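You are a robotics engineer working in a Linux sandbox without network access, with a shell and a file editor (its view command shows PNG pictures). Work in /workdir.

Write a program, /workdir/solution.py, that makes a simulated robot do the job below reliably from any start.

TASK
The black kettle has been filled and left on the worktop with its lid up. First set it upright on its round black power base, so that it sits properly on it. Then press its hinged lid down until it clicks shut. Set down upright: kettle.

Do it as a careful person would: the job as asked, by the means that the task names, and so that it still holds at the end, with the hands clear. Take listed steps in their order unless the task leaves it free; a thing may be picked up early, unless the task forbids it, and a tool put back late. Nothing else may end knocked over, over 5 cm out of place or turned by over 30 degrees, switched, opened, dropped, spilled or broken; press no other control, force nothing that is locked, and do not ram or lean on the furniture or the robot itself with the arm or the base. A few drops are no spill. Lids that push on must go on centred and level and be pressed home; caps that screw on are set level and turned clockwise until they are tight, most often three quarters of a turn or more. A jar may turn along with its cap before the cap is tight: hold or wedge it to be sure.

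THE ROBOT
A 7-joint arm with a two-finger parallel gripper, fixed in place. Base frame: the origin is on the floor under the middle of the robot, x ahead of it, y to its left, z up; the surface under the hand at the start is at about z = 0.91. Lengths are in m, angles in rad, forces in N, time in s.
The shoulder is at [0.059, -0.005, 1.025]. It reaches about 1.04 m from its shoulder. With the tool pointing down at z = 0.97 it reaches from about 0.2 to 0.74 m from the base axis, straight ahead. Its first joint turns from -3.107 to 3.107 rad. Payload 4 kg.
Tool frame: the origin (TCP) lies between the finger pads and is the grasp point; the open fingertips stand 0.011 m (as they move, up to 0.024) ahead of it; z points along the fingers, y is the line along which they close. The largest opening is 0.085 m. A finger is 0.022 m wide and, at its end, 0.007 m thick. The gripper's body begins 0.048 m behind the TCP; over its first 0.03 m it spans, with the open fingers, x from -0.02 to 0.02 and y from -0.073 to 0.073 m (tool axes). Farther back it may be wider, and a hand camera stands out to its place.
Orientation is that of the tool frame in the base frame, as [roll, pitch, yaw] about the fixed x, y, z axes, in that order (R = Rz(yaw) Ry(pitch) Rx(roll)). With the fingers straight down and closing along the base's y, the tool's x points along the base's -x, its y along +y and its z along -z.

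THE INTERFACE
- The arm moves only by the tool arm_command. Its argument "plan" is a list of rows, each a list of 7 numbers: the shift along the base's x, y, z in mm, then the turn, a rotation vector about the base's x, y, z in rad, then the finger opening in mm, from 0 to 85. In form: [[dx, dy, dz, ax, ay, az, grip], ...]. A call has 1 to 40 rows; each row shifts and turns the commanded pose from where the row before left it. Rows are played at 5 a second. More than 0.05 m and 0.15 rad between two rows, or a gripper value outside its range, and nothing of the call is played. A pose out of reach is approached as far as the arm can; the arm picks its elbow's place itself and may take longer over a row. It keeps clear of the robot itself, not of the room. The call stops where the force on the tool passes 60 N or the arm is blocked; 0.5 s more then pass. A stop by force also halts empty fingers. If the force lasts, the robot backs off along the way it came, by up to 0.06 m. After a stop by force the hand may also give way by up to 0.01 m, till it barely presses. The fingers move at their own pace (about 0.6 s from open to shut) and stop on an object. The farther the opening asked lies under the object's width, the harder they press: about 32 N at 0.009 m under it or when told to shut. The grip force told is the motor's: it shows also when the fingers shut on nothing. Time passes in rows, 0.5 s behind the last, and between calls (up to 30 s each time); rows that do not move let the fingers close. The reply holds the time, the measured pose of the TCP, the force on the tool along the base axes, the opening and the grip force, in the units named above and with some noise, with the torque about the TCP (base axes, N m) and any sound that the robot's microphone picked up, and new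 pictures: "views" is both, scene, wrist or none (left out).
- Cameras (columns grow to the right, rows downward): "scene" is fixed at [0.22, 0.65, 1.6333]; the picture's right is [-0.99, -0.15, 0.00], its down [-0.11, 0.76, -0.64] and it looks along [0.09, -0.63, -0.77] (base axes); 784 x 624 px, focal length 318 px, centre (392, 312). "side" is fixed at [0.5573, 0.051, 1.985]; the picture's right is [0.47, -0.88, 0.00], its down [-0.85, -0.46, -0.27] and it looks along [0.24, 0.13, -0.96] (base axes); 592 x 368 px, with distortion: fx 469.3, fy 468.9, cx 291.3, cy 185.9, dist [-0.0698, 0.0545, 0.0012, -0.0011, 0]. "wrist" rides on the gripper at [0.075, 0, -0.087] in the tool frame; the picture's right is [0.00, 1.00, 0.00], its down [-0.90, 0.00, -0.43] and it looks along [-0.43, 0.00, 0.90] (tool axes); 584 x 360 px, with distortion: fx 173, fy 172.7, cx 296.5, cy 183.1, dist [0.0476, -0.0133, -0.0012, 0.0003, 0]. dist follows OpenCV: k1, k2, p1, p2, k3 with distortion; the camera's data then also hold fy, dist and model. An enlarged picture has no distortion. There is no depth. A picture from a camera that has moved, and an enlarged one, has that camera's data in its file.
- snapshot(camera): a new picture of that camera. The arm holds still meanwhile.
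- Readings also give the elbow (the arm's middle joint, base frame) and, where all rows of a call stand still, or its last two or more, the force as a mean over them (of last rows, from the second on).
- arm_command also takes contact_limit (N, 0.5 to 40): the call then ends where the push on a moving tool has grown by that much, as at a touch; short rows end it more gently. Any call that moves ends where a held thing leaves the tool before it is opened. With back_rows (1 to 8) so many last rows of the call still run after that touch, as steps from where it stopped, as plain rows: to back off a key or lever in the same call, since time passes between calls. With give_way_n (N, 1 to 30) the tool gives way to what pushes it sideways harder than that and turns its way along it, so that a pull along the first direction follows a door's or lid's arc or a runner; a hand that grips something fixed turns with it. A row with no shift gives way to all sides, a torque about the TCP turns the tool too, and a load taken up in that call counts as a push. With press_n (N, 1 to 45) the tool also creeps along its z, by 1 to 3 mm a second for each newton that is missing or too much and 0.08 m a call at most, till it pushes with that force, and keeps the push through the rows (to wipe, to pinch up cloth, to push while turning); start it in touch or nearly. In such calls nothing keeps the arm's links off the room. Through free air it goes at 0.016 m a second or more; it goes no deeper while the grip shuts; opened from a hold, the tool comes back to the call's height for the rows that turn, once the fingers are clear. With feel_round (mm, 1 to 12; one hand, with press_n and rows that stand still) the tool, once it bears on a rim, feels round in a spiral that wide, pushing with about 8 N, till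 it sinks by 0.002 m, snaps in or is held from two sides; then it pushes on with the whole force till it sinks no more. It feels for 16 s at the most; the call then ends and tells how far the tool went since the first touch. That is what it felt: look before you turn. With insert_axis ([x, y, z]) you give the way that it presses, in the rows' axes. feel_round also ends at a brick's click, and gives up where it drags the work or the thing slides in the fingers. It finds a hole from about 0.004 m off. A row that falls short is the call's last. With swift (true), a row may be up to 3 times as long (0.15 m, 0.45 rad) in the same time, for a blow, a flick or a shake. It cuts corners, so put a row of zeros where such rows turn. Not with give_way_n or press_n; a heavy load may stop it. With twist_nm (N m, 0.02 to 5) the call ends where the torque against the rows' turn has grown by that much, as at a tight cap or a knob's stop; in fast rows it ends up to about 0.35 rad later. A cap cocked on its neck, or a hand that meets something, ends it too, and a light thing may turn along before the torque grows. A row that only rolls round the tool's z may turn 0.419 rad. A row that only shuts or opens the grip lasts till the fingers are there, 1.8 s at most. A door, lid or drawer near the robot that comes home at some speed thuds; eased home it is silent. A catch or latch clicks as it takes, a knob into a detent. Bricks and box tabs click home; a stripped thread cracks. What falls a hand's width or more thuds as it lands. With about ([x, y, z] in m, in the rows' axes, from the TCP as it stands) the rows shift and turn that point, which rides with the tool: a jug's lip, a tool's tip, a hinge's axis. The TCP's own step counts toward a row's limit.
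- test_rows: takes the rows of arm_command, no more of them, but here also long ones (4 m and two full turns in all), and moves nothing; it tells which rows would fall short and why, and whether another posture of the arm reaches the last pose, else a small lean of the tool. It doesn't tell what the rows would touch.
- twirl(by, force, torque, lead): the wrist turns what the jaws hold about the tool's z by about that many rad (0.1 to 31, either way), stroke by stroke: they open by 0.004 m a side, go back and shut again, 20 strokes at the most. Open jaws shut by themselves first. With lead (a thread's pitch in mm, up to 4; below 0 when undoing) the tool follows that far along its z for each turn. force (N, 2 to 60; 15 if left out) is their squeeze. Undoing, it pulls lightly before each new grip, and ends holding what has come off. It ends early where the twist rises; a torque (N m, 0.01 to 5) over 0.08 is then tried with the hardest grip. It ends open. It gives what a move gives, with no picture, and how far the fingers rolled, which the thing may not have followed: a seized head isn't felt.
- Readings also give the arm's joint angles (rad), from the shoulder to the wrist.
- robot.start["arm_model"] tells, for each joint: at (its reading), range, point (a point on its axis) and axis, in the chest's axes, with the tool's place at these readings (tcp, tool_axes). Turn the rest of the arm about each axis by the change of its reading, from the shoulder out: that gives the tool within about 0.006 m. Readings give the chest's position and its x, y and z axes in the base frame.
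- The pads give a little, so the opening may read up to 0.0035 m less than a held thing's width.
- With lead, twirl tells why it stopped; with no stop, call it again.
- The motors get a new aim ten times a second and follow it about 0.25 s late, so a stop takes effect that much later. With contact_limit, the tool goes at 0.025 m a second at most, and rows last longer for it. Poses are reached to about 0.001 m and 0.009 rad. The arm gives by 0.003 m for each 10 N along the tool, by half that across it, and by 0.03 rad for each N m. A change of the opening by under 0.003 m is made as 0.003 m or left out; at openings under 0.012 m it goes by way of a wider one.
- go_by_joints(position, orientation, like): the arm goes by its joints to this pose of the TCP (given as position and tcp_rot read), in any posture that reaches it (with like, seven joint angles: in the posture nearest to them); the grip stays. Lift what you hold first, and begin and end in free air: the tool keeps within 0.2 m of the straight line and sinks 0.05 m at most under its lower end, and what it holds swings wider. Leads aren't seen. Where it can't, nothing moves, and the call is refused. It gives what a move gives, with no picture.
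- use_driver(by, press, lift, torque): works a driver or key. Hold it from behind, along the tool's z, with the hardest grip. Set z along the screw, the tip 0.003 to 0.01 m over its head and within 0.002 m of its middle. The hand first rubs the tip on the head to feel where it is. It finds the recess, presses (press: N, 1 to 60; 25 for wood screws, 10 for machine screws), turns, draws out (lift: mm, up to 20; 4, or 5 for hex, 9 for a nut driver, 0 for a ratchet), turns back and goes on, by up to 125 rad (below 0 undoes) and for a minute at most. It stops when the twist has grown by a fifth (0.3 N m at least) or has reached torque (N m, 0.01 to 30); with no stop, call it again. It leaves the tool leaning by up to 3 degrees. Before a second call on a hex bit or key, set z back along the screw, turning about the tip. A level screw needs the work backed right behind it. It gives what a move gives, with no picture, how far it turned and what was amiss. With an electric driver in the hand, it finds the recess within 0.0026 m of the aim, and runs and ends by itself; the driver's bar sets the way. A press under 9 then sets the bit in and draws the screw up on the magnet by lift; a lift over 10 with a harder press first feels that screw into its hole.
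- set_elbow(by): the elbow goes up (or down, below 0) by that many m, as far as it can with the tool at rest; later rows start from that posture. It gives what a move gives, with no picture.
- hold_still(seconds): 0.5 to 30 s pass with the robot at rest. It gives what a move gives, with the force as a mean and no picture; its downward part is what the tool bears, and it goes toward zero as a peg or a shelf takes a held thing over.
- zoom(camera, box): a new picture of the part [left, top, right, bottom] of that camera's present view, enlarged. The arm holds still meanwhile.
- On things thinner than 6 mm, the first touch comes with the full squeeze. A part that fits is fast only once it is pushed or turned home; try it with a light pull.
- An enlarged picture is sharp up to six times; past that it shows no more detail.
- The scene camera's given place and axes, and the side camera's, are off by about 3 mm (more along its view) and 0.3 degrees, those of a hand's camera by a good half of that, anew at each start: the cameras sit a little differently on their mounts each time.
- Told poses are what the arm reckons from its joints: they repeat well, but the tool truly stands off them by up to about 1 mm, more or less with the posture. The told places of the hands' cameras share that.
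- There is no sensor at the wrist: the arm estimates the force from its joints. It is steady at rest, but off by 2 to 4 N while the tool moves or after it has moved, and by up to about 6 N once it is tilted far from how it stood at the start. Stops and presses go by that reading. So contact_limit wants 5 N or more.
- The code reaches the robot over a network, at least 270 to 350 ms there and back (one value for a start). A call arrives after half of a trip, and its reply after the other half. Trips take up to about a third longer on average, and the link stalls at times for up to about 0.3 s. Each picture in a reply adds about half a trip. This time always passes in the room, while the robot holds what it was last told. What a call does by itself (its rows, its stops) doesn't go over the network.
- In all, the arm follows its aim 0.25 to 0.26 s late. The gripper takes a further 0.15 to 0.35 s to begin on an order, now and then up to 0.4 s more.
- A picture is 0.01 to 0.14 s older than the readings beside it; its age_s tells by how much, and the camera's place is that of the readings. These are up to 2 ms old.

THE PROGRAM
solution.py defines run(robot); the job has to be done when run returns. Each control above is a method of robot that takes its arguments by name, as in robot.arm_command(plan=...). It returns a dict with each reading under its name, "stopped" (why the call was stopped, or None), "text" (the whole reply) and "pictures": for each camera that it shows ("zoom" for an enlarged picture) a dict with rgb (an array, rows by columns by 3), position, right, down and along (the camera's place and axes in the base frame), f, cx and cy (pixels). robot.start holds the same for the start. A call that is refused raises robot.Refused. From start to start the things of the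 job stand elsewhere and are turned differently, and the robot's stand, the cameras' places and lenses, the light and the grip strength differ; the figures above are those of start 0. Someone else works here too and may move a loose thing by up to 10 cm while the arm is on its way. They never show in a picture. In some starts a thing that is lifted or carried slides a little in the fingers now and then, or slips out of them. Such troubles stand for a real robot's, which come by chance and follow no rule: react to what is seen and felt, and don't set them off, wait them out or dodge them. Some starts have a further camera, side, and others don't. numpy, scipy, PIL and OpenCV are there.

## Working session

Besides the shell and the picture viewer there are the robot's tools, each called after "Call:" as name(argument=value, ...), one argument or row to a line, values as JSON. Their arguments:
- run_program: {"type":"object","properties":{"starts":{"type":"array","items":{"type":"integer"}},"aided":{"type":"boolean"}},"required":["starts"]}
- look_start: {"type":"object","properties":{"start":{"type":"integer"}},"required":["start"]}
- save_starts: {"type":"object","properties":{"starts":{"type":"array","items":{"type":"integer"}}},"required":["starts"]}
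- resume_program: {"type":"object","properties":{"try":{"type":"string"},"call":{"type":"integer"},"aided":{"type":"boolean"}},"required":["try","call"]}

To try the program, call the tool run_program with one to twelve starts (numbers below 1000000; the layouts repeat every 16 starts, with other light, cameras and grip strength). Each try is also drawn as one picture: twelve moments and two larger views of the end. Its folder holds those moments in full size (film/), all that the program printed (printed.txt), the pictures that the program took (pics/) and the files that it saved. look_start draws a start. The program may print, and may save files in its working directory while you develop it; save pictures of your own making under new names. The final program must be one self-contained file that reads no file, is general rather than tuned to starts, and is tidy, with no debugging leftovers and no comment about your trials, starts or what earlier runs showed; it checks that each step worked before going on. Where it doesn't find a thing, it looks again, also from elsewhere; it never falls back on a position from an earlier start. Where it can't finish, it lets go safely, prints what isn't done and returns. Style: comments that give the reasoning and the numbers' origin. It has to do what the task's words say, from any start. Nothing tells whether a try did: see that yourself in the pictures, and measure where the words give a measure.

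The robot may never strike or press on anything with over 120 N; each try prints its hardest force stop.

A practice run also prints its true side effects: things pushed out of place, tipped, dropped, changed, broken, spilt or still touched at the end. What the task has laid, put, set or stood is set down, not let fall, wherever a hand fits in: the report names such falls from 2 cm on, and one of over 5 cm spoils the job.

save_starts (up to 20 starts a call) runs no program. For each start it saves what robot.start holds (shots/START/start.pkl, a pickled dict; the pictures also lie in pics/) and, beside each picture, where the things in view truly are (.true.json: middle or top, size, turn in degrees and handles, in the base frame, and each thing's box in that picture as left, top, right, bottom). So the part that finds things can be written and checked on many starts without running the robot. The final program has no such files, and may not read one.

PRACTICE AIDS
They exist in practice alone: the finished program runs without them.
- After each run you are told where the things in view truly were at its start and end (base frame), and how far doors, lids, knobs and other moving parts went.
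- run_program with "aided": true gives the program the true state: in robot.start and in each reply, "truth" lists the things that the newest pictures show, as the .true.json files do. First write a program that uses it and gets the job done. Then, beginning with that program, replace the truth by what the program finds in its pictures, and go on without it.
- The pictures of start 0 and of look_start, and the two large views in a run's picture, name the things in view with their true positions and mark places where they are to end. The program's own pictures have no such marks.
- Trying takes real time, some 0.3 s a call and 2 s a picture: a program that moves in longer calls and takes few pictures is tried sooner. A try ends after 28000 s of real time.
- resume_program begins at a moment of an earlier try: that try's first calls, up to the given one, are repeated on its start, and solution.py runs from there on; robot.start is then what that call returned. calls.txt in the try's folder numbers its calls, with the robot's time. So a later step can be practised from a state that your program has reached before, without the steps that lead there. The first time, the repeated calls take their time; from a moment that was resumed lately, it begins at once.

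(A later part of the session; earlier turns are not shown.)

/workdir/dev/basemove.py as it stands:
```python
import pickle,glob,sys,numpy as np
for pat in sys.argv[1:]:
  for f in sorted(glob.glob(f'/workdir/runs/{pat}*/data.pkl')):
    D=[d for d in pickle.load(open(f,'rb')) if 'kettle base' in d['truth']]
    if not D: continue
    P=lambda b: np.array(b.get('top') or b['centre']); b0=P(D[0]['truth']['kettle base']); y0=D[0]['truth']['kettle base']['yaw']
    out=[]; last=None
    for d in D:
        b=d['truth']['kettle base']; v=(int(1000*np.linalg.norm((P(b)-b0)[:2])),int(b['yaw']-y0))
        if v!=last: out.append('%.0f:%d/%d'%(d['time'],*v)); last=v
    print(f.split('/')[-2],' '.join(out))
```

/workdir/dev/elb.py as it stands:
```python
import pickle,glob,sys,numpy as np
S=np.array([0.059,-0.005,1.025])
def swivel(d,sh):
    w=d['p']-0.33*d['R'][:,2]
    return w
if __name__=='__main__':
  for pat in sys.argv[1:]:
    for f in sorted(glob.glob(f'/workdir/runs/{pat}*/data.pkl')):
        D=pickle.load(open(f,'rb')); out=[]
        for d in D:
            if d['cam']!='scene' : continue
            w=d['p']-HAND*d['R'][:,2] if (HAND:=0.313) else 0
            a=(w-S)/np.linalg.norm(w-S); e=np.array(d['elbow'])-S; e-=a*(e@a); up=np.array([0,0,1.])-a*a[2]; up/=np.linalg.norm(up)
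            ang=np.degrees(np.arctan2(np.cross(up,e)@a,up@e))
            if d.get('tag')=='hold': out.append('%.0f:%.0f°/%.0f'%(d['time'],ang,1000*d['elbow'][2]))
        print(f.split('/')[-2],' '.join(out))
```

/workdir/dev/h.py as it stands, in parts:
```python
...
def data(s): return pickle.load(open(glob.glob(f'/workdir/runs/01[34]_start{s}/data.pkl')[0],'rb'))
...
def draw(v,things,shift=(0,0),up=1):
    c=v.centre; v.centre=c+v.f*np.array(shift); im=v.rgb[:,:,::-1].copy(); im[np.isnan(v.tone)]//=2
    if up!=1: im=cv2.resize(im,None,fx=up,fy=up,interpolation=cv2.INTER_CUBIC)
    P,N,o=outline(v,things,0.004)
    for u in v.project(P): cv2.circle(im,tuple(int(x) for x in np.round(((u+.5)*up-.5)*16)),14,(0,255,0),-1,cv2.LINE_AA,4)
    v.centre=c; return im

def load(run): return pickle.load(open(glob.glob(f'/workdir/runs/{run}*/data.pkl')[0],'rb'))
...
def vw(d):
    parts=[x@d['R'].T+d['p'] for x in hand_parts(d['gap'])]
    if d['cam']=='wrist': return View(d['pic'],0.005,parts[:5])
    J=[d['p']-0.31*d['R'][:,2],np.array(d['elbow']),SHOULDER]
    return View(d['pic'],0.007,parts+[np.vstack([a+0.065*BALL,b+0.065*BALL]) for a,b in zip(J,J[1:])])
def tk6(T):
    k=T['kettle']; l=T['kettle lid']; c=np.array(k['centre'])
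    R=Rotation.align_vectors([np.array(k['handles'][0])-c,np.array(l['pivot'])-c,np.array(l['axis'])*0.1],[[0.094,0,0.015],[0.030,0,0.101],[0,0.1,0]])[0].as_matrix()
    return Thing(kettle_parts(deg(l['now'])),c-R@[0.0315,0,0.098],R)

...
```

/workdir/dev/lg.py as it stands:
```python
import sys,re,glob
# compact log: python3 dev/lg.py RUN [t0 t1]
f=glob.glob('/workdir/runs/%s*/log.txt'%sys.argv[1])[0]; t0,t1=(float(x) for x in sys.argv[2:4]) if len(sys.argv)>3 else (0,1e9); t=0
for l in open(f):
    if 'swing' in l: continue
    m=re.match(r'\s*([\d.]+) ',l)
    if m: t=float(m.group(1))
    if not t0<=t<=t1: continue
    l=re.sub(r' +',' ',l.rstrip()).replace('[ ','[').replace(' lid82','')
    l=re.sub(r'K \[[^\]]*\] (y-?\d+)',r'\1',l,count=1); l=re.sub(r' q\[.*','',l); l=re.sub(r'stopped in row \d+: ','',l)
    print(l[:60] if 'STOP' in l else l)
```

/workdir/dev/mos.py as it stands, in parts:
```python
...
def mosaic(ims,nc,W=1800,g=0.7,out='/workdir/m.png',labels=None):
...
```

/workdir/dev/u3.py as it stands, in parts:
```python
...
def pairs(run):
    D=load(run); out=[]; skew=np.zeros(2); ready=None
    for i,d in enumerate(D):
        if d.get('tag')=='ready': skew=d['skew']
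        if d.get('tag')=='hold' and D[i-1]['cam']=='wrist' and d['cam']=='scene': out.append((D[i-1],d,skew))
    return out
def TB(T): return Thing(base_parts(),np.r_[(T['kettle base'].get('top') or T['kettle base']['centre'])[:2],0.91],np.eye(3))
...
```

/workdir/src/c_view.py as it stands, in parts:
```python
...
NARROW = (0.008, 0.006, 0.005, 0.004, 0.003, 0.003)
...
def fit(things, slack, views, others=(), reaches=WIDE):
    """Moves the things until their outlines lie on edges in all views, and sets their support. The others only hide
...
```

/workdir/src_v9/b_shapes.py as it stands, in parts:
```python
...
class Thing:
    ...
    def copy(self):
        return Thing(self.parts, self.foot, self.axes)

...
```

```bash
cd /workdir/dev && cat > w1.py <<'E'
from u3 import *
run=sys.argv[1]; ts=[float(x) for x in sys.argv[2:]]
D=load(run)
print([ (round(d['time']),(d['skew']*1000).round(1).tolist()) for d in D if d.get('tag')=='ready'])
ims=[]
for t in ts:
    w,s,skew=min(pairs(run),key=lambda p:abs(p[1]['time']-t))
    K=tk6(s['truth']); B=TB(s['truth'])
    vs=vw(s); v=vw(w)
    ims+=[draw(vs,[K,B],skew),draw(v,[K,B],up=2)]
    # what skews make the true kettle / base fit
    for name,things,others,views in (('scene K',[K.copy()],[],[vs]),('scene B',[B.copy()],[K],[vs]),('wrist K',[K.copy()],[],[v])):
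        views[0].mount_error=0.02
        sk=fit(things,[[1e-5]*6],views,others,NARROW); print(t,name,(sk*1000).round(1),'s%.2f'%things[0].support,things[0].seen)
mosaic(ims,2,W=1800)
E
python3 w1.py 064_start317 241
```

```text
[(46, [3.2, 4.1]), (226, [2.8, 2.2]), (294, [3.4, 2.2])]
241.0 scene K [[2.7 4.8]] s0.42 236
241.0 scene B [[1.5 1.2]] s0.41 66
241.0 wrist K [[ 2.7 -6.3]] s0.54 54
```

View /workdir/m.png

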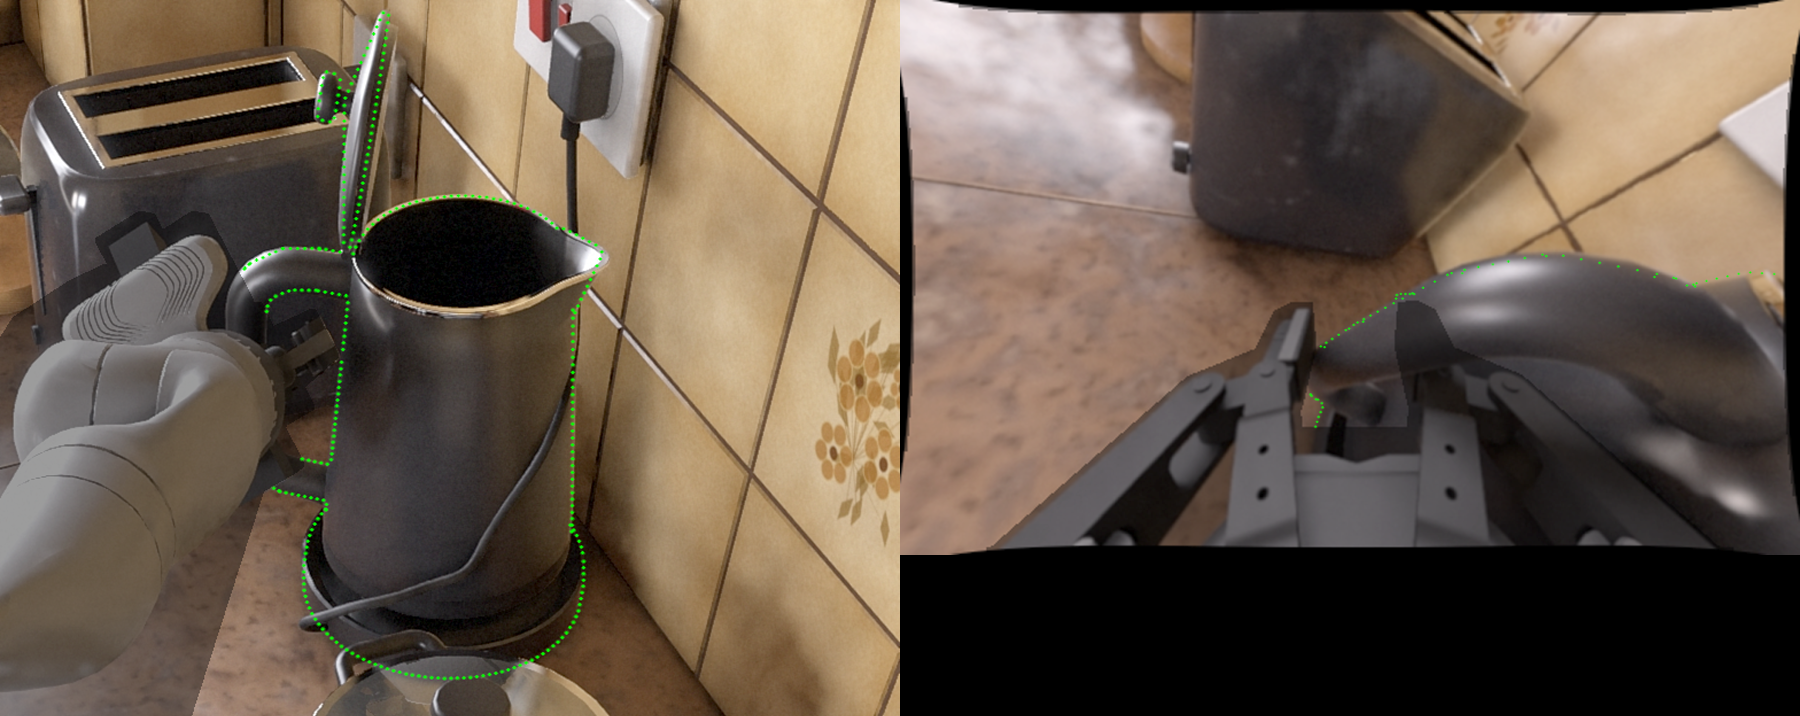

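```bash
cd /workdir && for f in runs/04[3-9]*/log.txt runs/05*/log.txt runs/06*/log.txt; do l=$(grep -E '^ *[0-9.]+ base ' $f | tail -1 | sed -E 's/ +/ /g; s/\[ /[/g'); echo "$(echo $f | cut -d/ -f2) $(echo "$l" | sed -E 's/.* y-?[0-9]+ (ln\[[^]]*\]).*B s[0-9.]+ (k-b\[[^]]*\]).* T (k-b\[[^]]*\] ln\[[^]]*\]).*(lid-?[0-9]+).*/est \2 \1 true \3 \4/')"; done | cut -c1-110
```

```text
043_start109 est k-b[-6 6 16] ln[-0.5 -0.6] true k-b[1 5 16] ln[0.2 0.1] lid82
043_start13 est k-b[4 2 14] ln[-0.4 0.1] true k-b[3 2 16] ln[0. -0.2] lid82
044_start13 est k-b[-1 6 14] ln[-0.5 0.1] true k-b[-1 4 16] ln[0.2 0.1] lid82
044_start14 est k-b[-168 357 0] ln[-0. -0.] true k-b[-167 358 0] ln[0.2 0.1] lid82
044_start2 est k-b[1 6 13] ln[-0.4 0.2] true k-b[0 5 16] ln[0.1 0.1] lid82
044_start45 est k-b[5 4 14] ln[-0.5 -0.1] true k-b[5 2 16] ln[-0.3 0.1] lid82
045_start14 est k-b[3 5 15] ln[-0.3 -0.3] true k-b[4 4 16] ln[-0. -0.1] lid82
045_start34 est k-b[-3 10 16] ln[-0.7 0.5] true k-b[1 5 16] ln[0.2 0.2] lid82
045_start46 est k-b[3 3 16] ln[0.2 -0.1] true k-b[5 2 16] ln[0.1 0.2] lid82
045_start61 est k-b[-2 8 15] ln[-0.3 -0.3] true k-b[3 5 16] ln[0.3 0.1] lid82
045_start62 est k-b[2 4 18] ln[-0.1 -0.1] true k-b[5 1 16] ln[-0. 0.] lid82
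046_start112 
047_start112 436.6 base K [833 -138 930] y103 ln[-0.5 3.2] s0.60 B s0.70 k-b[-6 1 20] | F[-2 2 -1] g0.0/32
048_start112 est k-b[-5 3 20] ln[-0.3 3.1] true k-b[-3 0 21] ln[0.1 3.7] lid-0
049_start112 427.2 base K [829 -135 931] y100 ln[-2. 1.7] s0.45 B s0.68 k-b[-10 4 21] | F[-2 1 -1] g0.0/33
050_start118 252.8 base K [898 -154 924] y111 ln[-1.4 -0.2] s0.47 B s0.61 k-b[-5 0 14] | F[1 1 -2] g0.0/23
050_start119 247.5 base K [898 -130 927] y114 ln[1.1 1.6] s0.41 B s0.63 k-b[3 2 17] | F[2 1 0] g0.0/21
050_start121 302.4 base K [841 -160 922] y95 ln[0. -0.1] s0.46 B s0.62 k-b[-4 3 12] | F[3 3 -1] g0.0/25
050_start124 245.3 base K [772 -43 926] y101 ln[-1.3 -0.8] s0.45 B s0.57 k-b[2 1 16] | F[-3 -3 -1] g0.0/30
050_start125 217.9 base K [899 -231 925] y94 ln[0.3 -0. ] s0.55 B s0.50 k-b[2 4 15] | F[0 0 2] g0.0/23
050_start129 258.3 base K [790 -224 926] y108 ln[-0.3 -0.1] s0.54 B s0.63 k-b[-1 -3 16] | F[-2 -3 -1] g0.0/20
051_start40 est k-b[1 -2 15] ln[-0.7 -0.5] true k-b[3 -3 16] ln[-0. 0.1] lid-0
051_start43 est k-b[-1 -4 16] ln[1.4 0.4] true k-b[-1 -4 16] ln[-0.2 0.1] lid-0
054_start221 est k-b[1 6 14] ln[-0.4 -0.2] true k-b[2 5 16] ln[-0.1 0.2] lid-0
054_start224 est k-b[-6 1 18] ln[0.1 3. ] true k-b[-5 0 20] ln[-0.2 3.4] lid-0
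055_start221 
056_start224 est k-b[-48 353 0] ln[0. -0.] true k-b[-50 352 0] ln[0.1 0.3] lid82
057_start112 est k-b[2 -1 20] ln[1.1 3.7] true k-b[3 -3 23] ln[2.1 4.2] lid-0
057_start125 est k-b[-2 6 14] ln[0.1 -0.8] true k-b[-1 6 16] ln[-0.2 0.2] lid-0
057_start221 est k-b[3 5 14] ln[-0.4 -0.1] true k-b[3 4 16] ln[0.2 0.2] lid-0
057_start224 est k-b[9 -3 19] ln[0.8 4.1] true k-b[8 -3 22] ln[1.4 4.7] lid-0
060_start317 est k-b[-2 2 16] ln[0.5 0. ] true k-b[3 3 16] ln[-0.2 0. ] lid-0
061_start306 est k-b[-164 318 0] ln[-0. -0.] true k-b[-164 319 0] ln[0. 0.1] lid82
061_start317 est k-b[-178 307 0] ln[0. -0.] true k-b[-178 309 0] ln[0. 0.2] lid82
062_start125 est k-b[3 6 13] ln[-0.5 -0.5] true k-b[3 3 16] ln[0.2 -0.2] lid-0
062_start221 est k-b[-2 9 16] ln[-0.9 -0.5] true k-b[-1 5 16] ln[0.3 0. ] lid-0
062_start317 est k-b[-3 4 16] ln[0.6 -0. ] true k-b[1 5 16] ln[0. 0.1] lid-0
063_start125 est k-b[-1 7 14] ln[0.3 -0.3] true k-b[0 6 16] ln[0.1 0. ] lid-0
063_start317 est k-b[-1 1 16] ln[0.7 0. ] true k-b[5 3 16] ln[0. 0.2] lid-0
064_start125 est k-b[4 4 14] ln[0.4 -0.3] true k-b[4 3 16] ln[0.1 0. ] lid-0
064_start13 est k-b[0 5 14] ln[-0.6 -0.3] true k-b[0 6 16] ln[0. 0.2] lid-0
064_start221 est k-b[-4 5 15] ln[-0.6 -1.4] true k-b[0 5 16] ln[0.1 -0.1] lid-0
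064_start317 est k-b[3 1 18] ln[1.4 0.3] true k-b[10 2 18] ln[1.4 1.1] lid-0
```

```bash
cd /workdir/dev && cat > w2.py <<'E'
from u3 import *
from multiprocessing import Pool
def job(run):
    D=load(run); out=[]; last=None
    for d in D:
        if d.get('tag')!='ready' or 'kettle lid' not in d['truth'] or 'skew' not in d or 'kettle base' not in d['truth']: continue
        K=tk6(d['truth']); B=TB(d['truth'])
        if d['cam']!='scene': continue
        v=vw(d); v.mount_error=0.02; v.centre+=v.f*d['skew']
        sk=fit([K],[[1e-5]*6],[v],[B],NARROW)[0]+d['skew']
        if last is not None and K.foot[2]>0.92: out.append((run,d['time'],(last-sk)*1000,(d['skew']-sk)*1000))
        last=d['skew']
    return out
if __name__=='__main__':
    runs=sorted(p.split('/')[-2] for p in glob.glob('/workdir/runs/0[456]*/data.pkl') if int(p.split('/')[-2][:3])>42)
    A=[]
    with Pool(2) as P:
        for L in P.imap(job,runs):
            for r,t,a,b in L: print(r,round(t),a.round(1),b.round(1)); A.append(np.r_[a,b])
    A=np.array(A); print(np.sqrt((A**2).mean(0)),A.mean(0))
E
python3 w2.py
```

```text
043_start13 150 [ 1.  -1.8] [ 0.5 -0.2]
051_start40 436 [3.2 3.3] [2.9 2.3]
051_start43 342 [-0.2 -0.3] [-0.2  0. ]
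054_start221 182 [2.1 1.3] [1.3 0.7]
054_start224 180 [0.5 1.5] [0.3 0.4]
054_start224 380 [-0.2  0.1] [ 0.1 -0.1]
057_start112 149 [-1.6  0.2] [-1.1 -0.7]
057_start125 252 [ 1.8 -0.6] [ 1.9 -0.5]
057_start221 187 [2.8 0.4] [2.3 1. ]
057_start221 393 [2.9 0.4] [ 2.9 -0.7]
057_start224 144 [0.4 2.3] [2.  1.1]
060_start317 168 [2.6 0.4] [ 2.4 -1.6]
060_start317 365 [1.8 0.3] [ 2.4 -0.4]
062_start125 197 [ 1.8 -0.8] [ 0.9 -0.6]
062_start125 272 [ 0.9 -0.8] [ 0.9 -0.6]
062_start221 189 [2.7 1.5] [1.6 1.7]
062_start317 175 [1.9 0.5] [ 2.7 -0.3]
063_start125 203 [ 1.  -0.7] [ 1.5 -0.4]
063_start317 202 [2.5 0.3] [ 1.7 -1.7]
063_start317 280 [ 1.7 -0.6] [ 2.3 -1.3]
063_start317 359 [ 2.5 -1.5] [ 2.9 -2.3]
063_start317 591 [ 2.4 -0.4] [2.1 0.3]
064_start125 213 [ 1.6 -0.5] [ 2.  -0.3]
064_start13 212 [ 0.2 -2.1] [ 0.4 -1.2]
064_start221 220 [0.6 0.7] [-0.8  1.1]
064_start317 226 [2.2 0.2] [ 1.8 -1.6]
064_start317 294 [ 0.4 -1.3] [ 1.  -1.3]
[1.868 1.201 1.805 1.111] [ 1.472  0.071  1.438 -0.267]
```

```bash
cd /workdir && sed -i 's/^ELBOW_OUT = deg(55).*/ELBOW_OUT = deg(55)  # swung aside so far, the elbow shares that load among three joints and stays clear of the pans/' src/f_job.py && cp -r src src_v10 && sh dev/build.sh
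```

```text
(no output)
```

Call:
run_program(
  starts=[306,318,310,308,311,320],
  aided=true,
)

```text
start 306: the program ran to its end; ended at 220 s after 129 calls; force stops 0; side effects: none; picture: runs/065_start306/film.png
truly, at the start (base frame, m): kettle middle [0.625, 0.229, 1.008], turned 119.0 degrees; kettle base top [0.805, -0.117, 0.927], turned 55.0 degrees; kettle lid middle [0.614, 0.248, 1.166], turned to 81.9 degrees (shut 0.0, open 82.0); hob power key middle [0.332, -0.028, 0.916], slid to -0.0 (shut 0.0, open 0.002); hob minus key middle [0.303, -0.056, 0.916], slid to -0.0 (shut 0.0, open 0.002); hob plus key middle [0.275, -0.084, 0.916], slid to -0.0 (shut 0.0, open 0.002); kettle switch middle [0.697, 0.297, 0.932], turned to -0.0 degrees (shut 0.0, open 14.0); pan lid middle [0.403, -0.233, 1.021], turned -135.0 degrees; dryer water tank middle [0.636, 0.131, 0.762], slid to 0.0 (shut 0.0, open 0.26); saucepan middle [0.387, -0.287, 0.967], turned -107.0 degrees; dryer dial middle [0.336, -0.008, 0.762], turned to 0.0 degrees (shut 0.0, open 300.0); kettle cord middle [0.819, -0.138, 1.03]; pan lid middle [0.608, -0.29, 1.031], turned -135.0 degrees; kettle base middle [0.805, -0.117, 0.921], turned 55.0 degrees; stew pan middle [0.608, -0.29, 0.964], turned -135.0 degrees; toaster browning dial middle [0.892, 0.119, 0.948], turned to 100.0 degrees (shut 0.0, open 250.0)
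truly, at the end (base frame, m): kettle middle [0.789, -0.099, 1.024], turned 125.0 degrees; kettle base top [0.807, -0.13, 0.927], turned 65.0 degrees; kettle lid middle [0.804, -0.122, 1.125], turned to -0.0 degrees (shut 0.0, open 82.0); pan lid middle [0.403, -0.233, 1.021], turned -135.0 degrees; kettle cord middle [0.804, -0.171, 1.034]
truly, parts that move: kettle lid turns from 0 (shut) to 82 (open) degrees: 81.9 at the start, -0 to 81.9 on the way, -0 at the end; hob power key slides from 0 (shut) to 2 (open) mm: -0 at the start, -0 to -0 on the way, -0 at the end; hob minus key slides from 0 (shut) to 2 (open) mm: -0 at the start, -0 to -0 on the way, -0 at the end; hob plus key slides from 0 (shut) to 2 (open) mm: -0 at the start, -0 to -0 on the way, -0 at the end; kettle switch turns from 0 (shut) to 14 (open) degrees: -0 at the start, -0 to -0 on the way, 0 at the end; dryer water tank slides from 0 (shut) to 260 (open) mm: 0 at the start, 0 to 0 on the way, 0 at the end; dryer dial turns from 0 (shut) to 300 (open) degrees: 0 at the start, 0 to 0 on the way, 0 at the end; toaster browning dial turns from 0 (shut) to 250 (open) degrees: 100 at the start, 100 to 100 on the way, 100 at the end
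Done: the kettle sits on its base, and its lid has clicked shut.

start 318: the program ran to its end; ended at 217 s after 116 calls; force stops 0; side effects: none; picture: runs/065_start318/film.png
truly, at the start (base frame, m): kettle middle [0.71, 0.178, 1.008], turned 108.0 degrees; kettle base top [0.823, -0.149, 0.927], turned 58.0 degrees; kettle lid middle [0.703, 0.199, 1.166], turned to 81.9 degrees (shut 0.0, open 82.0); hob power key middle [0.332, -0.098, 0.916], slid to -0.0 (shut 0.0, open 0.002); hob minus key middle [0.303, -0.127, 0.916], slid to -0.0 (shut 0.0, open 0.002); dryer water tank middle [0.636, 0.06, 0.762], slid to 0.0 (shut 0.0, open 0.26); pan lid middle [0.403, -0.304, 1.021], turned -135.0 degrees; kettle switch middle [0.794, 0.231, 0.932], turned to -0.0 degrees (shut 0.0, open 14.0); dryer dial middle [0.336, -0.079, 0.762], turned to 0.0 degrees (shut 0.0, open 300.0); hob one zone key middle [0.233, -0.197, 0.916], slid to -0.0 (shut 0.0, open 0.002); kettle cord middle [0.827, -0.192, 1.03]; saucepan middle [0.387, -0.357, 0.967], turned -107.0 degrees; toaster browning dial middle [0.892, 0.048, 0.948], turned to 100.0 degrees (shut 0.0, open 250.0); kettle base middle [0.823, -0.149, 0.921], turned 58.0 degrees; pan lid middle [0.608, -0.361, 1.031], turned -135.0 degrees
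truly, at the end (base frame, m): kettle middle [0.805, -0.123, 1.024], turned 132.0 degrees; kettle base top [0.823, -0.149, 0.927], turned 58.0 degrees; kettle lid middle [0.824, -0.144, 1.125], turned to -0.0 degrees (shut 0.0, open 82.0)
truly, parts that move: kettle lid turns from 0 (shut) to 82 (open) degrees: 81.9 at the start, -0 to 82 on the way, -0 at the end; hob power key slides from 0 (shut) to 2 (open) mm: -0 at the start, -0 to -0 on the way, -0 at the end; hob minus key slides from 0 (shut) to 2 (open) mm: -0 at the start, -0 to -0 on the way, -0 at the end; dryer water tank slides from 0 (shut) to 260 (open) mm: 0 at the start, 0 to 0 on the way, 0 at the end; kettle switch turns from 0 (shut) to 14 (open) degrees: -0 at the start, -0 to -0 on the way, 0 at the end; dryer dial turns from 0 (shut) to 300 (open) degrees: 0 at the start, 0 to 0 on the way, 0 at the end; hob one zone key slides from 0 (shut) to 2 (open) mm: -0 at the start, -0 to -0 on the way, -0 at the end; toaster browning dial turns from 0 (shut) to 250 (open) degrees: 100 at the start, 100 to 100 on the way, 100 at the end
Done: the kettle sits on its base, and its lid has clicked shut.

start 310: the program ran to its end; ended at 281 s after 132 calls; force stops 0; side effects: none; picture: runs/065_start310/film.png
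truly, at the start (base frame, m): kettle middle [0.738, 0.204, 1.008], turned -92.0 degrees; kettle base top [0.9, -0.153, 0.927], turned 21.0 degrees; kettle lid middle [0.737, 0.182, 1.166], turned to 81.9 degrees (shut 0.0, open 82.0); kettle switch middle [0.64, 0.184, 0.932], turned to -0.0 degrees (shut 0.0, open 14.0); hob power key middle [0.367, -0.063, 0.916], slid to -0.0 (shut 0.0, open 0.002); hob minus key middle [0.339, -0.091, 0.916], slid to -0.0 (shut 0.0, open 0.002); hob plus key middle [0.31, -0.12, 0.916], slid to -0.0 (shut 0.0, open 0.002); pan lid middle [0.438, -0.269, 1.021], turned -135.0 degrees; hob one zone key middle [0.268, -0.162, 0.916], slid to -0.0 (shut 0.0, open 0.002); dryer dial middle [0.371, -0.043, 0.762], turned to 0.0 degrees (shut 0.0, open 300.0); saucepan middle [0.422, -0.322, 0.967], turned -107.0 degrees; dryer water tank middle [0.671, 0.095, 0.762], slid to 0.0 (shut 0.0, open 0.26); dryer power button middle [0.323, -0.094, 0.795], slid to -0.0 (shut 0.0, open 0.003); hob two zone key middle [0.24, -0.19, 0.916], slid to -0.0 (shut 0.0, open 0.002); pan lid middle [0.643, -0.325, 1.031], turned -135.0 degrees; dryer start button middle [0.323, -0.094, 0.75], slid to -0.0 (shut 0.0, open 0.003)
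truly, at the end (base frame, m): kettle middle [0.892, -0.124, 1.024], turned 102.0 degrees; kettle base top [0.9, -0.153, 0.927], turned 21.0 degrees; kettle lid middle [0.897, -0.152, 1.125], turned to -0.0 degrees (shut 0.0, open 82.0)
truly, parts that move: kettle lid turns from 0 (shut) to 82 (open) degrees: 81.9 at the start, -0 to 81.9 on the way, -0 at the end; kettle switch turns from 0 (shut) to 14 (open) degrees: -0 at the start, -0 to -0 on the way, 0 at the end; hob power key slides from 0 (shut) to 2 (open) mm: -0 at the start, -0 to -0 on the way, -0 at the end; hob minus key slides from 0 (shut) to 2 (open) mm: -0 at the start, -0 to -0 on the way, -0 at the end; hob plus key slides from 0 (shut) to 2 (open) mm: -0 at the start, -0 to -0 on the way, -0 at the end; hob one zone key slides from 0 (shut) to 2 (open) mm: -0 at the start, -0 to -0 on the way, -0 at the end; dryer dial turns from 0 (shut) to 300 (open) degrees: 0 at the start, 0 to 0 on the way, 0 at the end; dryer water tank slides from 0 (shut) to 260 (open) mm: 0 at the start, 0 to 0 on the way, 0 at the end
Done: the kettle sits on its base, and its lid has clicked shut.

start 308: the program ran to its end; ended at 211 s after 104 calls; force stops 0; side effects: none; picture: runs/065_start308/film.png
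truly, at the start (base frame, m): kettle middle [0.661, 0.187, 1.008], turned 178.0 degrees; kettle base top [0.882, -0.136, 0.927], turned -22.0 degrees; kettle lid middle [0.639, 0.188, 1.166], turned to 81.9 degrees (shut 0.0, open 82.0); hob power key middle [0.367, -0.063, 0.916], slid to -0.0 (shut 0.0, open 0.002); hob minus key middle [0.339, -0.091, 0.916], slid to -0.0 (shut 0.0, open 0.002); kettle switch middle [0.641, 0.285, 0.932], turned to -0.0 degrees (shut 0.0, open 14.0); hob plus key middle [0.31, -0.12, 0.916], slid to -0.0 (shut 0.0, open 0.002); pan lid middle [0.438, -0.269, 1.021], turned -135.0 degrees; hob one zone key middle [0.268, -0.162, 0.916], slid to -0.0 (shut 0.0, open 0.002); saucepan middle [0.422, -0.322, 0.967], turned -107.0 degrees; hob two zone key middle [0.24, -0.19, 0.916], slid to -0.0 (shut 0.0, open 0.002); pan lid middle [0.643, -0.325, 1.031], turned -135.0 degrees
truly, at the end (base frame, m): kettle middle [0.863, -0.109, 1.024], turned 121.0 degrees; kettle base top [0.882, -0.136, 0.927], turned -22.0 degrees; kettle lid middle [0.877, -0.133, 1.125], turned to -0.0 degrees (shut 0.0, open 82.0)
truly, parts that move: kettle lid turns from 0 (shut) to 82 (open) degrees: 81.9 at the start, -0 to 81.9 on the way, -0 at the end; hob power key slides from 0 (shut) to 2 (open) mm: -0 at the start, -0 to -0 on the way, -0 at the end; hob minus key slides from 0 (shut) to 2 (open) mm: -0 at the start, -0 to -0 on the way, -0 at the end; kettle switch turns from 0 (shut) to 14 (open) degrees: -0 at the start, -0 to -0 on the way, 0 at the end; hob plus key slides from 0 (shut) to 2 (open) mm: -0 at the start, -0 to -0 on the way, -0 at the end; hob one zone key slides from 0 (shut) to 2 (open) mm: -0 at the start, -0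 to -0 on the way, -0 at the end; hob two zone key slides from 0 (shut) to 2 (open) mm: -0 at the start, -0 to -0 on the way, -0 at the end; toaster browning dial turns from 0 (shut) to 250 (open) degrees: 100 at the start, 100 to 100 on the way, 100 at the end
Done: the kettle sits on its base, and its lid has clicked shut.

start 311: the program ran to its end; ended at 345 s after 161 calls; force stops 0; side effects: none; picture: runs/065_start311/film.png
truly, at the start (base frame, m): kettle middle [0.634, 0.078, 1.008], turned -169.0 degrees; kettle base top [0.893, -0.135, 0.927], turned 144.0 degrees; kettle lid middle [0.613, 0.074, 1.166], turned to 81.9 degrees (shut 0.0, open 82.0); hob power key middle [0.332, -0.028, 0.916], slid to -0.0 (shut 0.0, open 0.002); hob minus key middle [0.303, -0.056, 0.916], slid to -0.0 (shut 0.0, open 0.002); hob plus key middle [0.275, -0.084, 0.916], slid to -0.0 (shut 0.0, open 0.002); pan lid middle [0.403, -0.233, 1.021], turned -135.0 degrees; hob one zone key middle [0.233, -0.127, 0.916], slid to -0.0 (shut 0.0, open 0.002); hob two zone key middle [0.204, -0.155, 0.916], slid to -0.0 (shut 0.0, open 0.002); saucepan middle [0.387, -0.287, 0.967], turned -107.0 degrees; kettle switch middle [0.593, 0.169, 0.932], turned to -0.0 degrees (shut 0.0, open 14.0); hob three zone key middle [0.176, -0.183, 0.916], slid to -0.0 (shut 0.0, open 0.002); dryer dial middle [0.336, -0.008, 0.762], turned to 0.0 degrees (shut 0.0, open 300.0); hob four zone key middle [0.148, -0.211, 0.916], slid to -0.0 (shut 0.0, open 0.002); pan lid middle [0.608, -0.29, 1.031], turned -135.0 degrees; stew pan middle [0.608, -0.29, 0.964], turned -135.0 degrees
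truly, at the end (base frame, m): kettle middle [0.875, -0.109, 1.024], turned 118.0 degrees; kettle base top [0.893, -0.135, 0.927], turned 144.0 degrees; kettle lid middle [0.888, -0.134, 1.125], turned to -0.0 degrees (shut 0.0, open 82.0); toaster browning dial middle [0.892, 0.119, 0.948], turned to 100.0 degrees (shut 0.0, open 250.0)
truly, parts that move: kettle lid turns from 0 (shut) to 82 (open) degrees: 81.9 at the start, -0 to 82 on the way, -0 at the end; hob power key slides from 0 (shut) to 2 (open) mm: -0 at the start, -0 to -0 on the way, -0 at the end; hob minus key slides from 0 (shut) to 2 (open) mm: -0 at the start, -0 to -0 on the way, -0 at the end; hob plus key slides from 0 (shut) to 2 (open) mm: -0 at the start, -0 to -0 on the way, -0 at the end; hob one zone key slides from 0 (shut) to 2 (open) mm: -0 at the start, -0 to -0 on the way, -0 at the end; hob two zone key slides from 0 (shut) to 2 (open) mm: -0 at the start, -0 to -0 on the way, -0 at the end; kettle switch turns from 0 (shut) to 14 (open) degrees: -0 at the start, -0 to -0 on the way, 0 at the end; hob three zone key slides from 0 (shut) to 2 (open) mm: -0 at the start, -0 to -0 on the way, -0 at the end
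Done: the kettle sits on its base, and its lid has clicked shut.

start 320: the program ran to its end; ended at 196 s after 97 calls; force stops 0; side effects: none; picture: runs/065_start320/film.png
truly, at the start (base frame, m): kettle middle [0.781, 0.251, 1.008], turned 135.0 degrees; kettle base top [0.841, -0.134, 0.927], turned 0.0 degrees; kettle lid middle [0.765, 0.266, 1.166], turned to 81.9 degrees (shut 0.0, open 82.0); hob power key middle [0.367, -0.063, 0.916], slid to -0.0 (shut 0.0, open 0.002); hob minus key middle [0.339, -0.091, 0.916], slid to -0.0 (shut 0.0, open 0.002); hob plus key middle [0.31, -0.12, 0.916], slid to -0.0 (shut 0.0, open 0.002); pan lid middle [0.438, -0.269, 1.021], turned -135.0 degrees; hob one zone key middle [0.268, -0.162, 0.916], slid to -0.0 (shut 0.0, open 0.002); dryer dial middle [0.371, -0.043, 0.762], turned to 0.0 degrees (shut 0.0, open 300.0); dryer water tank middle [0.671, 0.095, 0.762], slid to 0.0 (shut 0.0, open 0.26); saucepan middle [0.422, -0.322, 0.967], turned -107.0 degrees; hob two zone key middle [0.24, -0.19, 0.916], slid to -0.0 (shut 0.0, open 0.002)
truly, at the end (base frame, m): kettle middle [0.828, -0.097, 1.029], turned 97.0 degrees; kettle base top [0.841, -0.136, 0.928], turned 0.0 degrees; kettle lid middle [0.824, -0.125, 1.129], turned to -0.0 degrees (shut 0.0, open 82.0)
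truly, parts that move: kettle lid turns from 0 (shut) to 82 (open) degrees: 81.9 at the start, -0 to 82 on the way, -0 at the end; hob power key slides from 0 (shut) to 2 (open) mm: -0 at the start, -0 to -0 on the way, -0 at the end; hob minus key slides from 0 (shut) to 2 (open) mm: -0 at the start, -0 to -0 on the way, -0 at the end; hob plus key slides from 0 (shut) to 2 (open) mm: -0 at the start, -0 to -0 on the way, -0 at the end; hob one zone key slides from 0 (shut) to 2 (open) mm: -0 at the start, -0 to -0 on the way, -0 at the end; dryer dial turns from 0 (shut) to 300 (open) degrees: 0 at the start, 0 to 0 on the way, 0 at the end; dryer water tank slides from 0 (shut) to 260 (open) mm: 0 at the start, 0 to 0 on the way, 0 at the end; hob two zone key slides from 0 (shut) to 2 (open) mm: -0 at the start, -0 to -0 on the way, -0 at the end
Not quite done: the kettle is in the middle of its base and its lid has clicked shut, but it leans by 4 degrees; the cord could not be cleared off the seat.
```

```bash
cd /workdir && cp final_v3.py solution.py; ls runs | tail -8; python3 dev/basemove.py 065; python3 dev/elb.py 065_start310 065_start308 065_start311; for s in 306 318 310 308 311 320; do echo "== $s"; python3 dev/lg.py 065_start$s | grep -E "route|down|STOP the arm|lost|REFUSED|moved" | cut -c1-170; done
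```

```text
064_start221
064_start317
065_start306
065_start308
065_start310
065_start311
065_start318
065_start320
065_start306 13:0/0 119:1/1 124:3/3 127:9/7 130:9/8 156:13/10
065_start308 13:0/0
065_start310 13:0/0
065_start311 13:0/0
065_start318 13:0/0
065_start320 13:0/0 126:1/0 185:2/0
065_start310 111:60°/1225 116:60°/1244 122:56°/1272 126:58°/1271 132:53°/1303 137:47°/1332 142:43°/1348 149:49°/1330 153:50°/1323 157:50°/1314 161:49°/1310 166:45°/1316 172:52°/1281 176:51°/1276 181:51°/1264
065_start308 54:60°/1235 59:60°/1255 65:55°/1287 70:49°/1320 74:42°/1350 78:46°/1344 83:39°/1363 90:55°/1302 94:52°/1299 98:48°/1304 102:43°/1308 110:51°/1273 114:49°/1271
065_start311 99:64°/1229 105:64°/1247 113:53°/1308 119:36°/1368 128:53°/1308 133:53°/1304 138:53°/1300 142:54°/1290 147:63°/1252 152:63°/1248 156:61°/1254 162:58°/1253 165:59°/1249 170:60°/1245 236:42°/1286 243:52°/1258 246:53°/1250
== 306
 23.0 route [-51.0, 199.0, 131.0] [3.0, 59.0, 131.0] [15.0, 18.0, 131.0] 1.0 0.0
137.5 down y129 ln[0.2 -3.2] s0.38 B s0.71 k-b[8 7 10] | eK[7 0 -12] ey0.0 eB[2 -3] T k-b[3 5 22] ln[-0.3 -5.6] by64 | F[0 3 -6] g40.3/20
 REFUSED go_by_joints it found no way there; nothing moved [0.32, 0.45, 1.3] [-0.12, -0.17, -1.08, 1.49, 0.01, 0.81, 0.17]
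 REFUSED go_by_joints it found no way there; nothing moved [0.32, 0.45, 1.3] [-0.12, -0.17, -1.08, 1.49, 0.01, 0.81, 0.17]
== 318
 23.4 route [-70.0, 197.0, 154.0] [-20.0, 56.0, 154.0] [16.0, 17.0, 154.0] 1.0 0.0
132.1 down y131 ln[1.1 0.2] s0.59 B s0.72 k-b[3 2 15] | eK[-2 -2 -3] ey-1.8 eB[1 0] T k-b[6 4 18] ln[1.3 0.6] by58 | F[0 2 -11] g44.0/20
 REFUSED go_by_joints it found no way there; nothing moved [0.34, 0.19, 1.29] [0.18, -0.42, -0.28, 1.61, -0.07, 1.19, -0.52]
 REFUSED go_by_joints it found no way there; nothing moved [0.34, 0.19, 1.29] [0.18, -0.42, -0.28, 1.61, -0.07, 1.19, -0.52]
== 310
 77.6 route [-174.0, 85.0, 105.0] [-59.0, -10.0, 105.0] 0.0 0.0
186.6 down y104 ln[0.6 -0.2] s0.61 B s0.68 k-b[-2 -2 18] | eK[3 -1 0] ey0.5 eB[5 -3] T k-b[-1 -4 18] ln[1.1 -0.5] by21 | F[-1 1 -8] g45.4/20
== 308
 22.8 route [-159.0, 110.0, 121.0] [-59.0, -1.0, 121.0] 0.0 0.0
120.0 down y122 ln[0.1 -0.2] s0.50 B s0.65 k-b[-1 1 8] | eK[3 -1 -8] ey-0.2 eB[0 0] T k-b[-4 1 16] ln[0.3 0.2] by-22 | F[2 1 -10] g43.7/22
== 311
 67.5 route [-137.0, 137.0, 111.0] [-59.0, 9.0, 111.0] 0.0 0.0
173.2 down y109 ln[1.4 0. ] s0.56 B s0.60 k-b[-27 0 24] | eK[3 0 -1] ey-0.4 eB[2 -2] T k-b[-28 -2 25] ln[2. -0.1] by144 | F[-1 1 -7] g45.2/18
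204.0 route [-175.0, 81.0, 111.0] [-58.0, -11.0, 111.0] 0.0 0.0
250.8 down y120 ln[0.8 -0. ] s0.54 B s0.61 k-b[0 -1 18] | eK[3 2 0] ey1.4 eB[1 -1] T k-b[-2 -3 18] ln[1.1 -0.1] by144 | F[0 2 -7] g45.2/18
== 320
 22.6 route [-162.0, 132.0, 105.0] [-46.0, 37.0, 105.0] 0.0 1.0
110.4 down y106 ln[0.9 0.1] s0.58 B s0.73 k-b[0 -2 22] | eK[5 4 -4] ey-2.6 eB[0 1] T k-b[-5 -4 26] ln[3. -2.7] by2 | F[-2 1 -8] g43.5/14
```

```bash
cd /workdir && python3 dev/lg.py 065_start311 145 205 | cut -c1-200; echo; python3 dev/lg.py 065_start306 115 180 | cut -c1-200
```

```text
146.6 hold y111 ln[-0.5 -0.5] s0.56 B s0.58 k-b[-63 9 37] | eK[3 -1 -1] ey-0.2 eB[1 -2] T k-b[-65 8 38] ln[-0.1 -0.4] by144 n54 | F[1 0 -12] g45.2/18
 elbow 0.038 [-0.9 1. -1.4 1.6 -1.5 -0.4 3. ] [-0.9 1. -1.4 1.6 -1.5 -0.4 3. ] dz 0.0 tcp [0. 0. -0.1] 149.3
151.7 hold y110 ln[-0.3 -0.2] s0.54 B s0.60 k-b[-56 8 38] | eK[2 0 -2] ey-0.3 eB[2 -2] T k-b[-56 7 39] ln[0.5 0. ] by144 n53 | F[-1 0 -13] g45.2/18
 elbow 0.039 [-0.9 1. -1.4 1.6 -1.5 -0.4 3. ] [-0.9 1. -1.4 1.6 -1.5 -0.4 3. ] dz 0.006 tcp [-0.1 0.1 -0.4] 154.3
156.4 hold y110 ln[-0.1 0.1] s0.55 B s0.62 k-b[-49 8 38] | eK[3 0 -2] ey-0.4 eB[2 -2] T k-b[-50 5 39] ln[0.6 0.1] by144 n52 | F[-1 1 -12] g45.2/18
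 elbow 0.029 [-0.8 1. -1.3 1.5 -1.5 -0.4 3. ] [-0.8 1. -1.3 1.5 -1.5 -0.3 3. ] dz 0.008 tcp [-0.1 0.2 0.2] 159.1
162.4 hold y109 ln[0.3 0.5] s0.55 B s0.62 k-b[-31 1 30] | eK[2 -1 -1] ey-0.4 eB[2 -2] T k-b[-31 0 30] ln[0.5 0.5] by144 n45 | F[0 -2 -12] g45.2/18
165.1 hold y109 ln[-0.2 0.3] s0.55 B s0.58 k-b[-29 0 28] | eK[2 0 -2] ey-0.5 eB[2 -2] T k-b[-29 -1 30] ln[0.6 0.5] by144 n46 | F[-2 -1 -11] g45.2/18
 elbow 0.022 [-0.8 1. -1.3 1.5 -1.5 -0.3 3.1] [-0.8 1. -1.2 1.5 -1.6 -0.3 3.1] dz 0.008 tcp [-0.2 0.3 -0.4] 167.9
169.5 hold y109 ln[0.1 0.4] s0.56 B s0.60 k-b[-26 0 27] | eK[2 0 -1] ey-0.3 eB[2 -2] T k-b[-26 -2 29] ln[0.9 0.4] by144 n45 | F[0 1 -12] g45.2/18
 STOP the force on the tool changed by as much as was asked;
173.2 down y109 ln[1.4 0. ] s0.56 B s0.60 k-b[-27 0 24] | eK[3 0 -1] ey-0.4 eB[2 -2] T k-b[-28 -2 25] ln[2. -0.1] by144 | F[-1 1 -7] g45.2/18
195.1 find 0.45 0.81 0.28
195.1 kettle y118 ln[-2. -2.4] s0.45 B s0.60 k-b[-21 5 21] | eK[-1 2 2] ey-0.1 eB[2 -2] T k-b[-18 2 19] ln[-1.7 -2.4] by144 | F[0 -2 1] g45.9/0
204.0 base y118 ln[-2.3 -2.3] s0.52 B s0.66 k-b[-20 5 19] | eK[0 1 -1] ey-0.2 eB[2 -2] T k-b[-18 2 19] ln[-1.7 -2.4] by144 | F[0 0 0] g45.9/0
204.0 route [-175.0, 81.0, 111.0] [-58.0, -11.0, 111.0] 0.0 0.0

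119.3 hold y119 ln[0.2 2.5] s0.60 B s0.73 k-b[19 13 28] | eK[1 -1 0] ey0.7 eB[4 -4] T k-b[22 10 28] ln[0.1 2.6] by56 n57 | F[0 3 -11] g45.1/21
123.6 hold y116 ln[-0.6 -1.5] s0.64 B s0.73 k-b[16 10 22] | eK[1 0 -3] ey0.3 eB[5 -5] T k-b[19 5 25] ln[-0. -1.5] by58 n58 | F[1 4 -10] g44.8/19
127.0 hold y121 ln[-3.5 -5.2] s0.58 B s0.70 k-b[0 12 17] | eK[1 0 -6] ey-0.4 eB[4 -3] T k-b[3 8 23] ln[-2. -5.5] by62 n60 | F[0 5 -9] g42.3/19
130.5 hold y121 ln[0.9 0.2] s0.29 B s0.70 k-b[1 9 30] | eK[8 -5 6] ey-4.3 eB[4 -3] T k-b[-3 11 24] ln[-1.9 -6.2] by63 n60 | F[1 4 -8] g42.3/18
134.2 hold y129 ln[-0.2 -4.1] s0.38 B s0.71 k-b[7 7 13] | eK[8 -2 -11] ey0.4 eB[4 -5] T k-b[3 4 24] ln[-1.9 -6.1] by63 n57 | F[0 5 -6] g41.6/19
 STOP the force on the tool changed by as much as was asked;
137.5 down y129 ln[0.2 -3.2] s0.38 B s0.71 k-b[8 7 10] | eK[7 0 -12] ey0.0 eB[2 -3] T k-b[3 5 22] ln[-0.3 -5.6] by64 | F[0 3 -6] g40.3/20
156.3 find 0.45 0.73 0.29
156.3 kettle y127 ln[1.1 -0.3] s0.45 B s0.71 k-b[1 5 20] | eK[3 -2 4] ey1.8 eB[2 -2] T k-b[0 5 16] ln[0.1 -0.1] by65 | F[0 3 3] g46.9/0
165.1 base y126 ln[0.2 0. ] s0.54 B s0.66 k-b[-1 8 17] | eK[3 0 1] ey1.0 eB[4 -3] T k-b[0 5 16] ln[0.1 -0.1] by65 | F[2 2 2] g46.9/0
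 REFUSED go_by_joints it found no way there; nothing moved [0.32, 0.45, 1.3] [-0.12, -0.17, -1.08, 1.49, 0.01, 0.81, 0.17]
 REFUSED go_by_joints it found no way there; nothing moved [0.32, 0.45, 1.3] [-0.12, -0.17, -1.08, 1.49, 0.01, 0.81, 0.17]
175.4 ready y126 ln[0.1 0.1] s0.49 B s0.66 k-b[-2 9 17] | eK[2 1 1] ey1.0 eB[4 -3] T k-b[0 5 16] ln[0.1 -0.1] by65 | F[-1 3 3] g0.0/29
```

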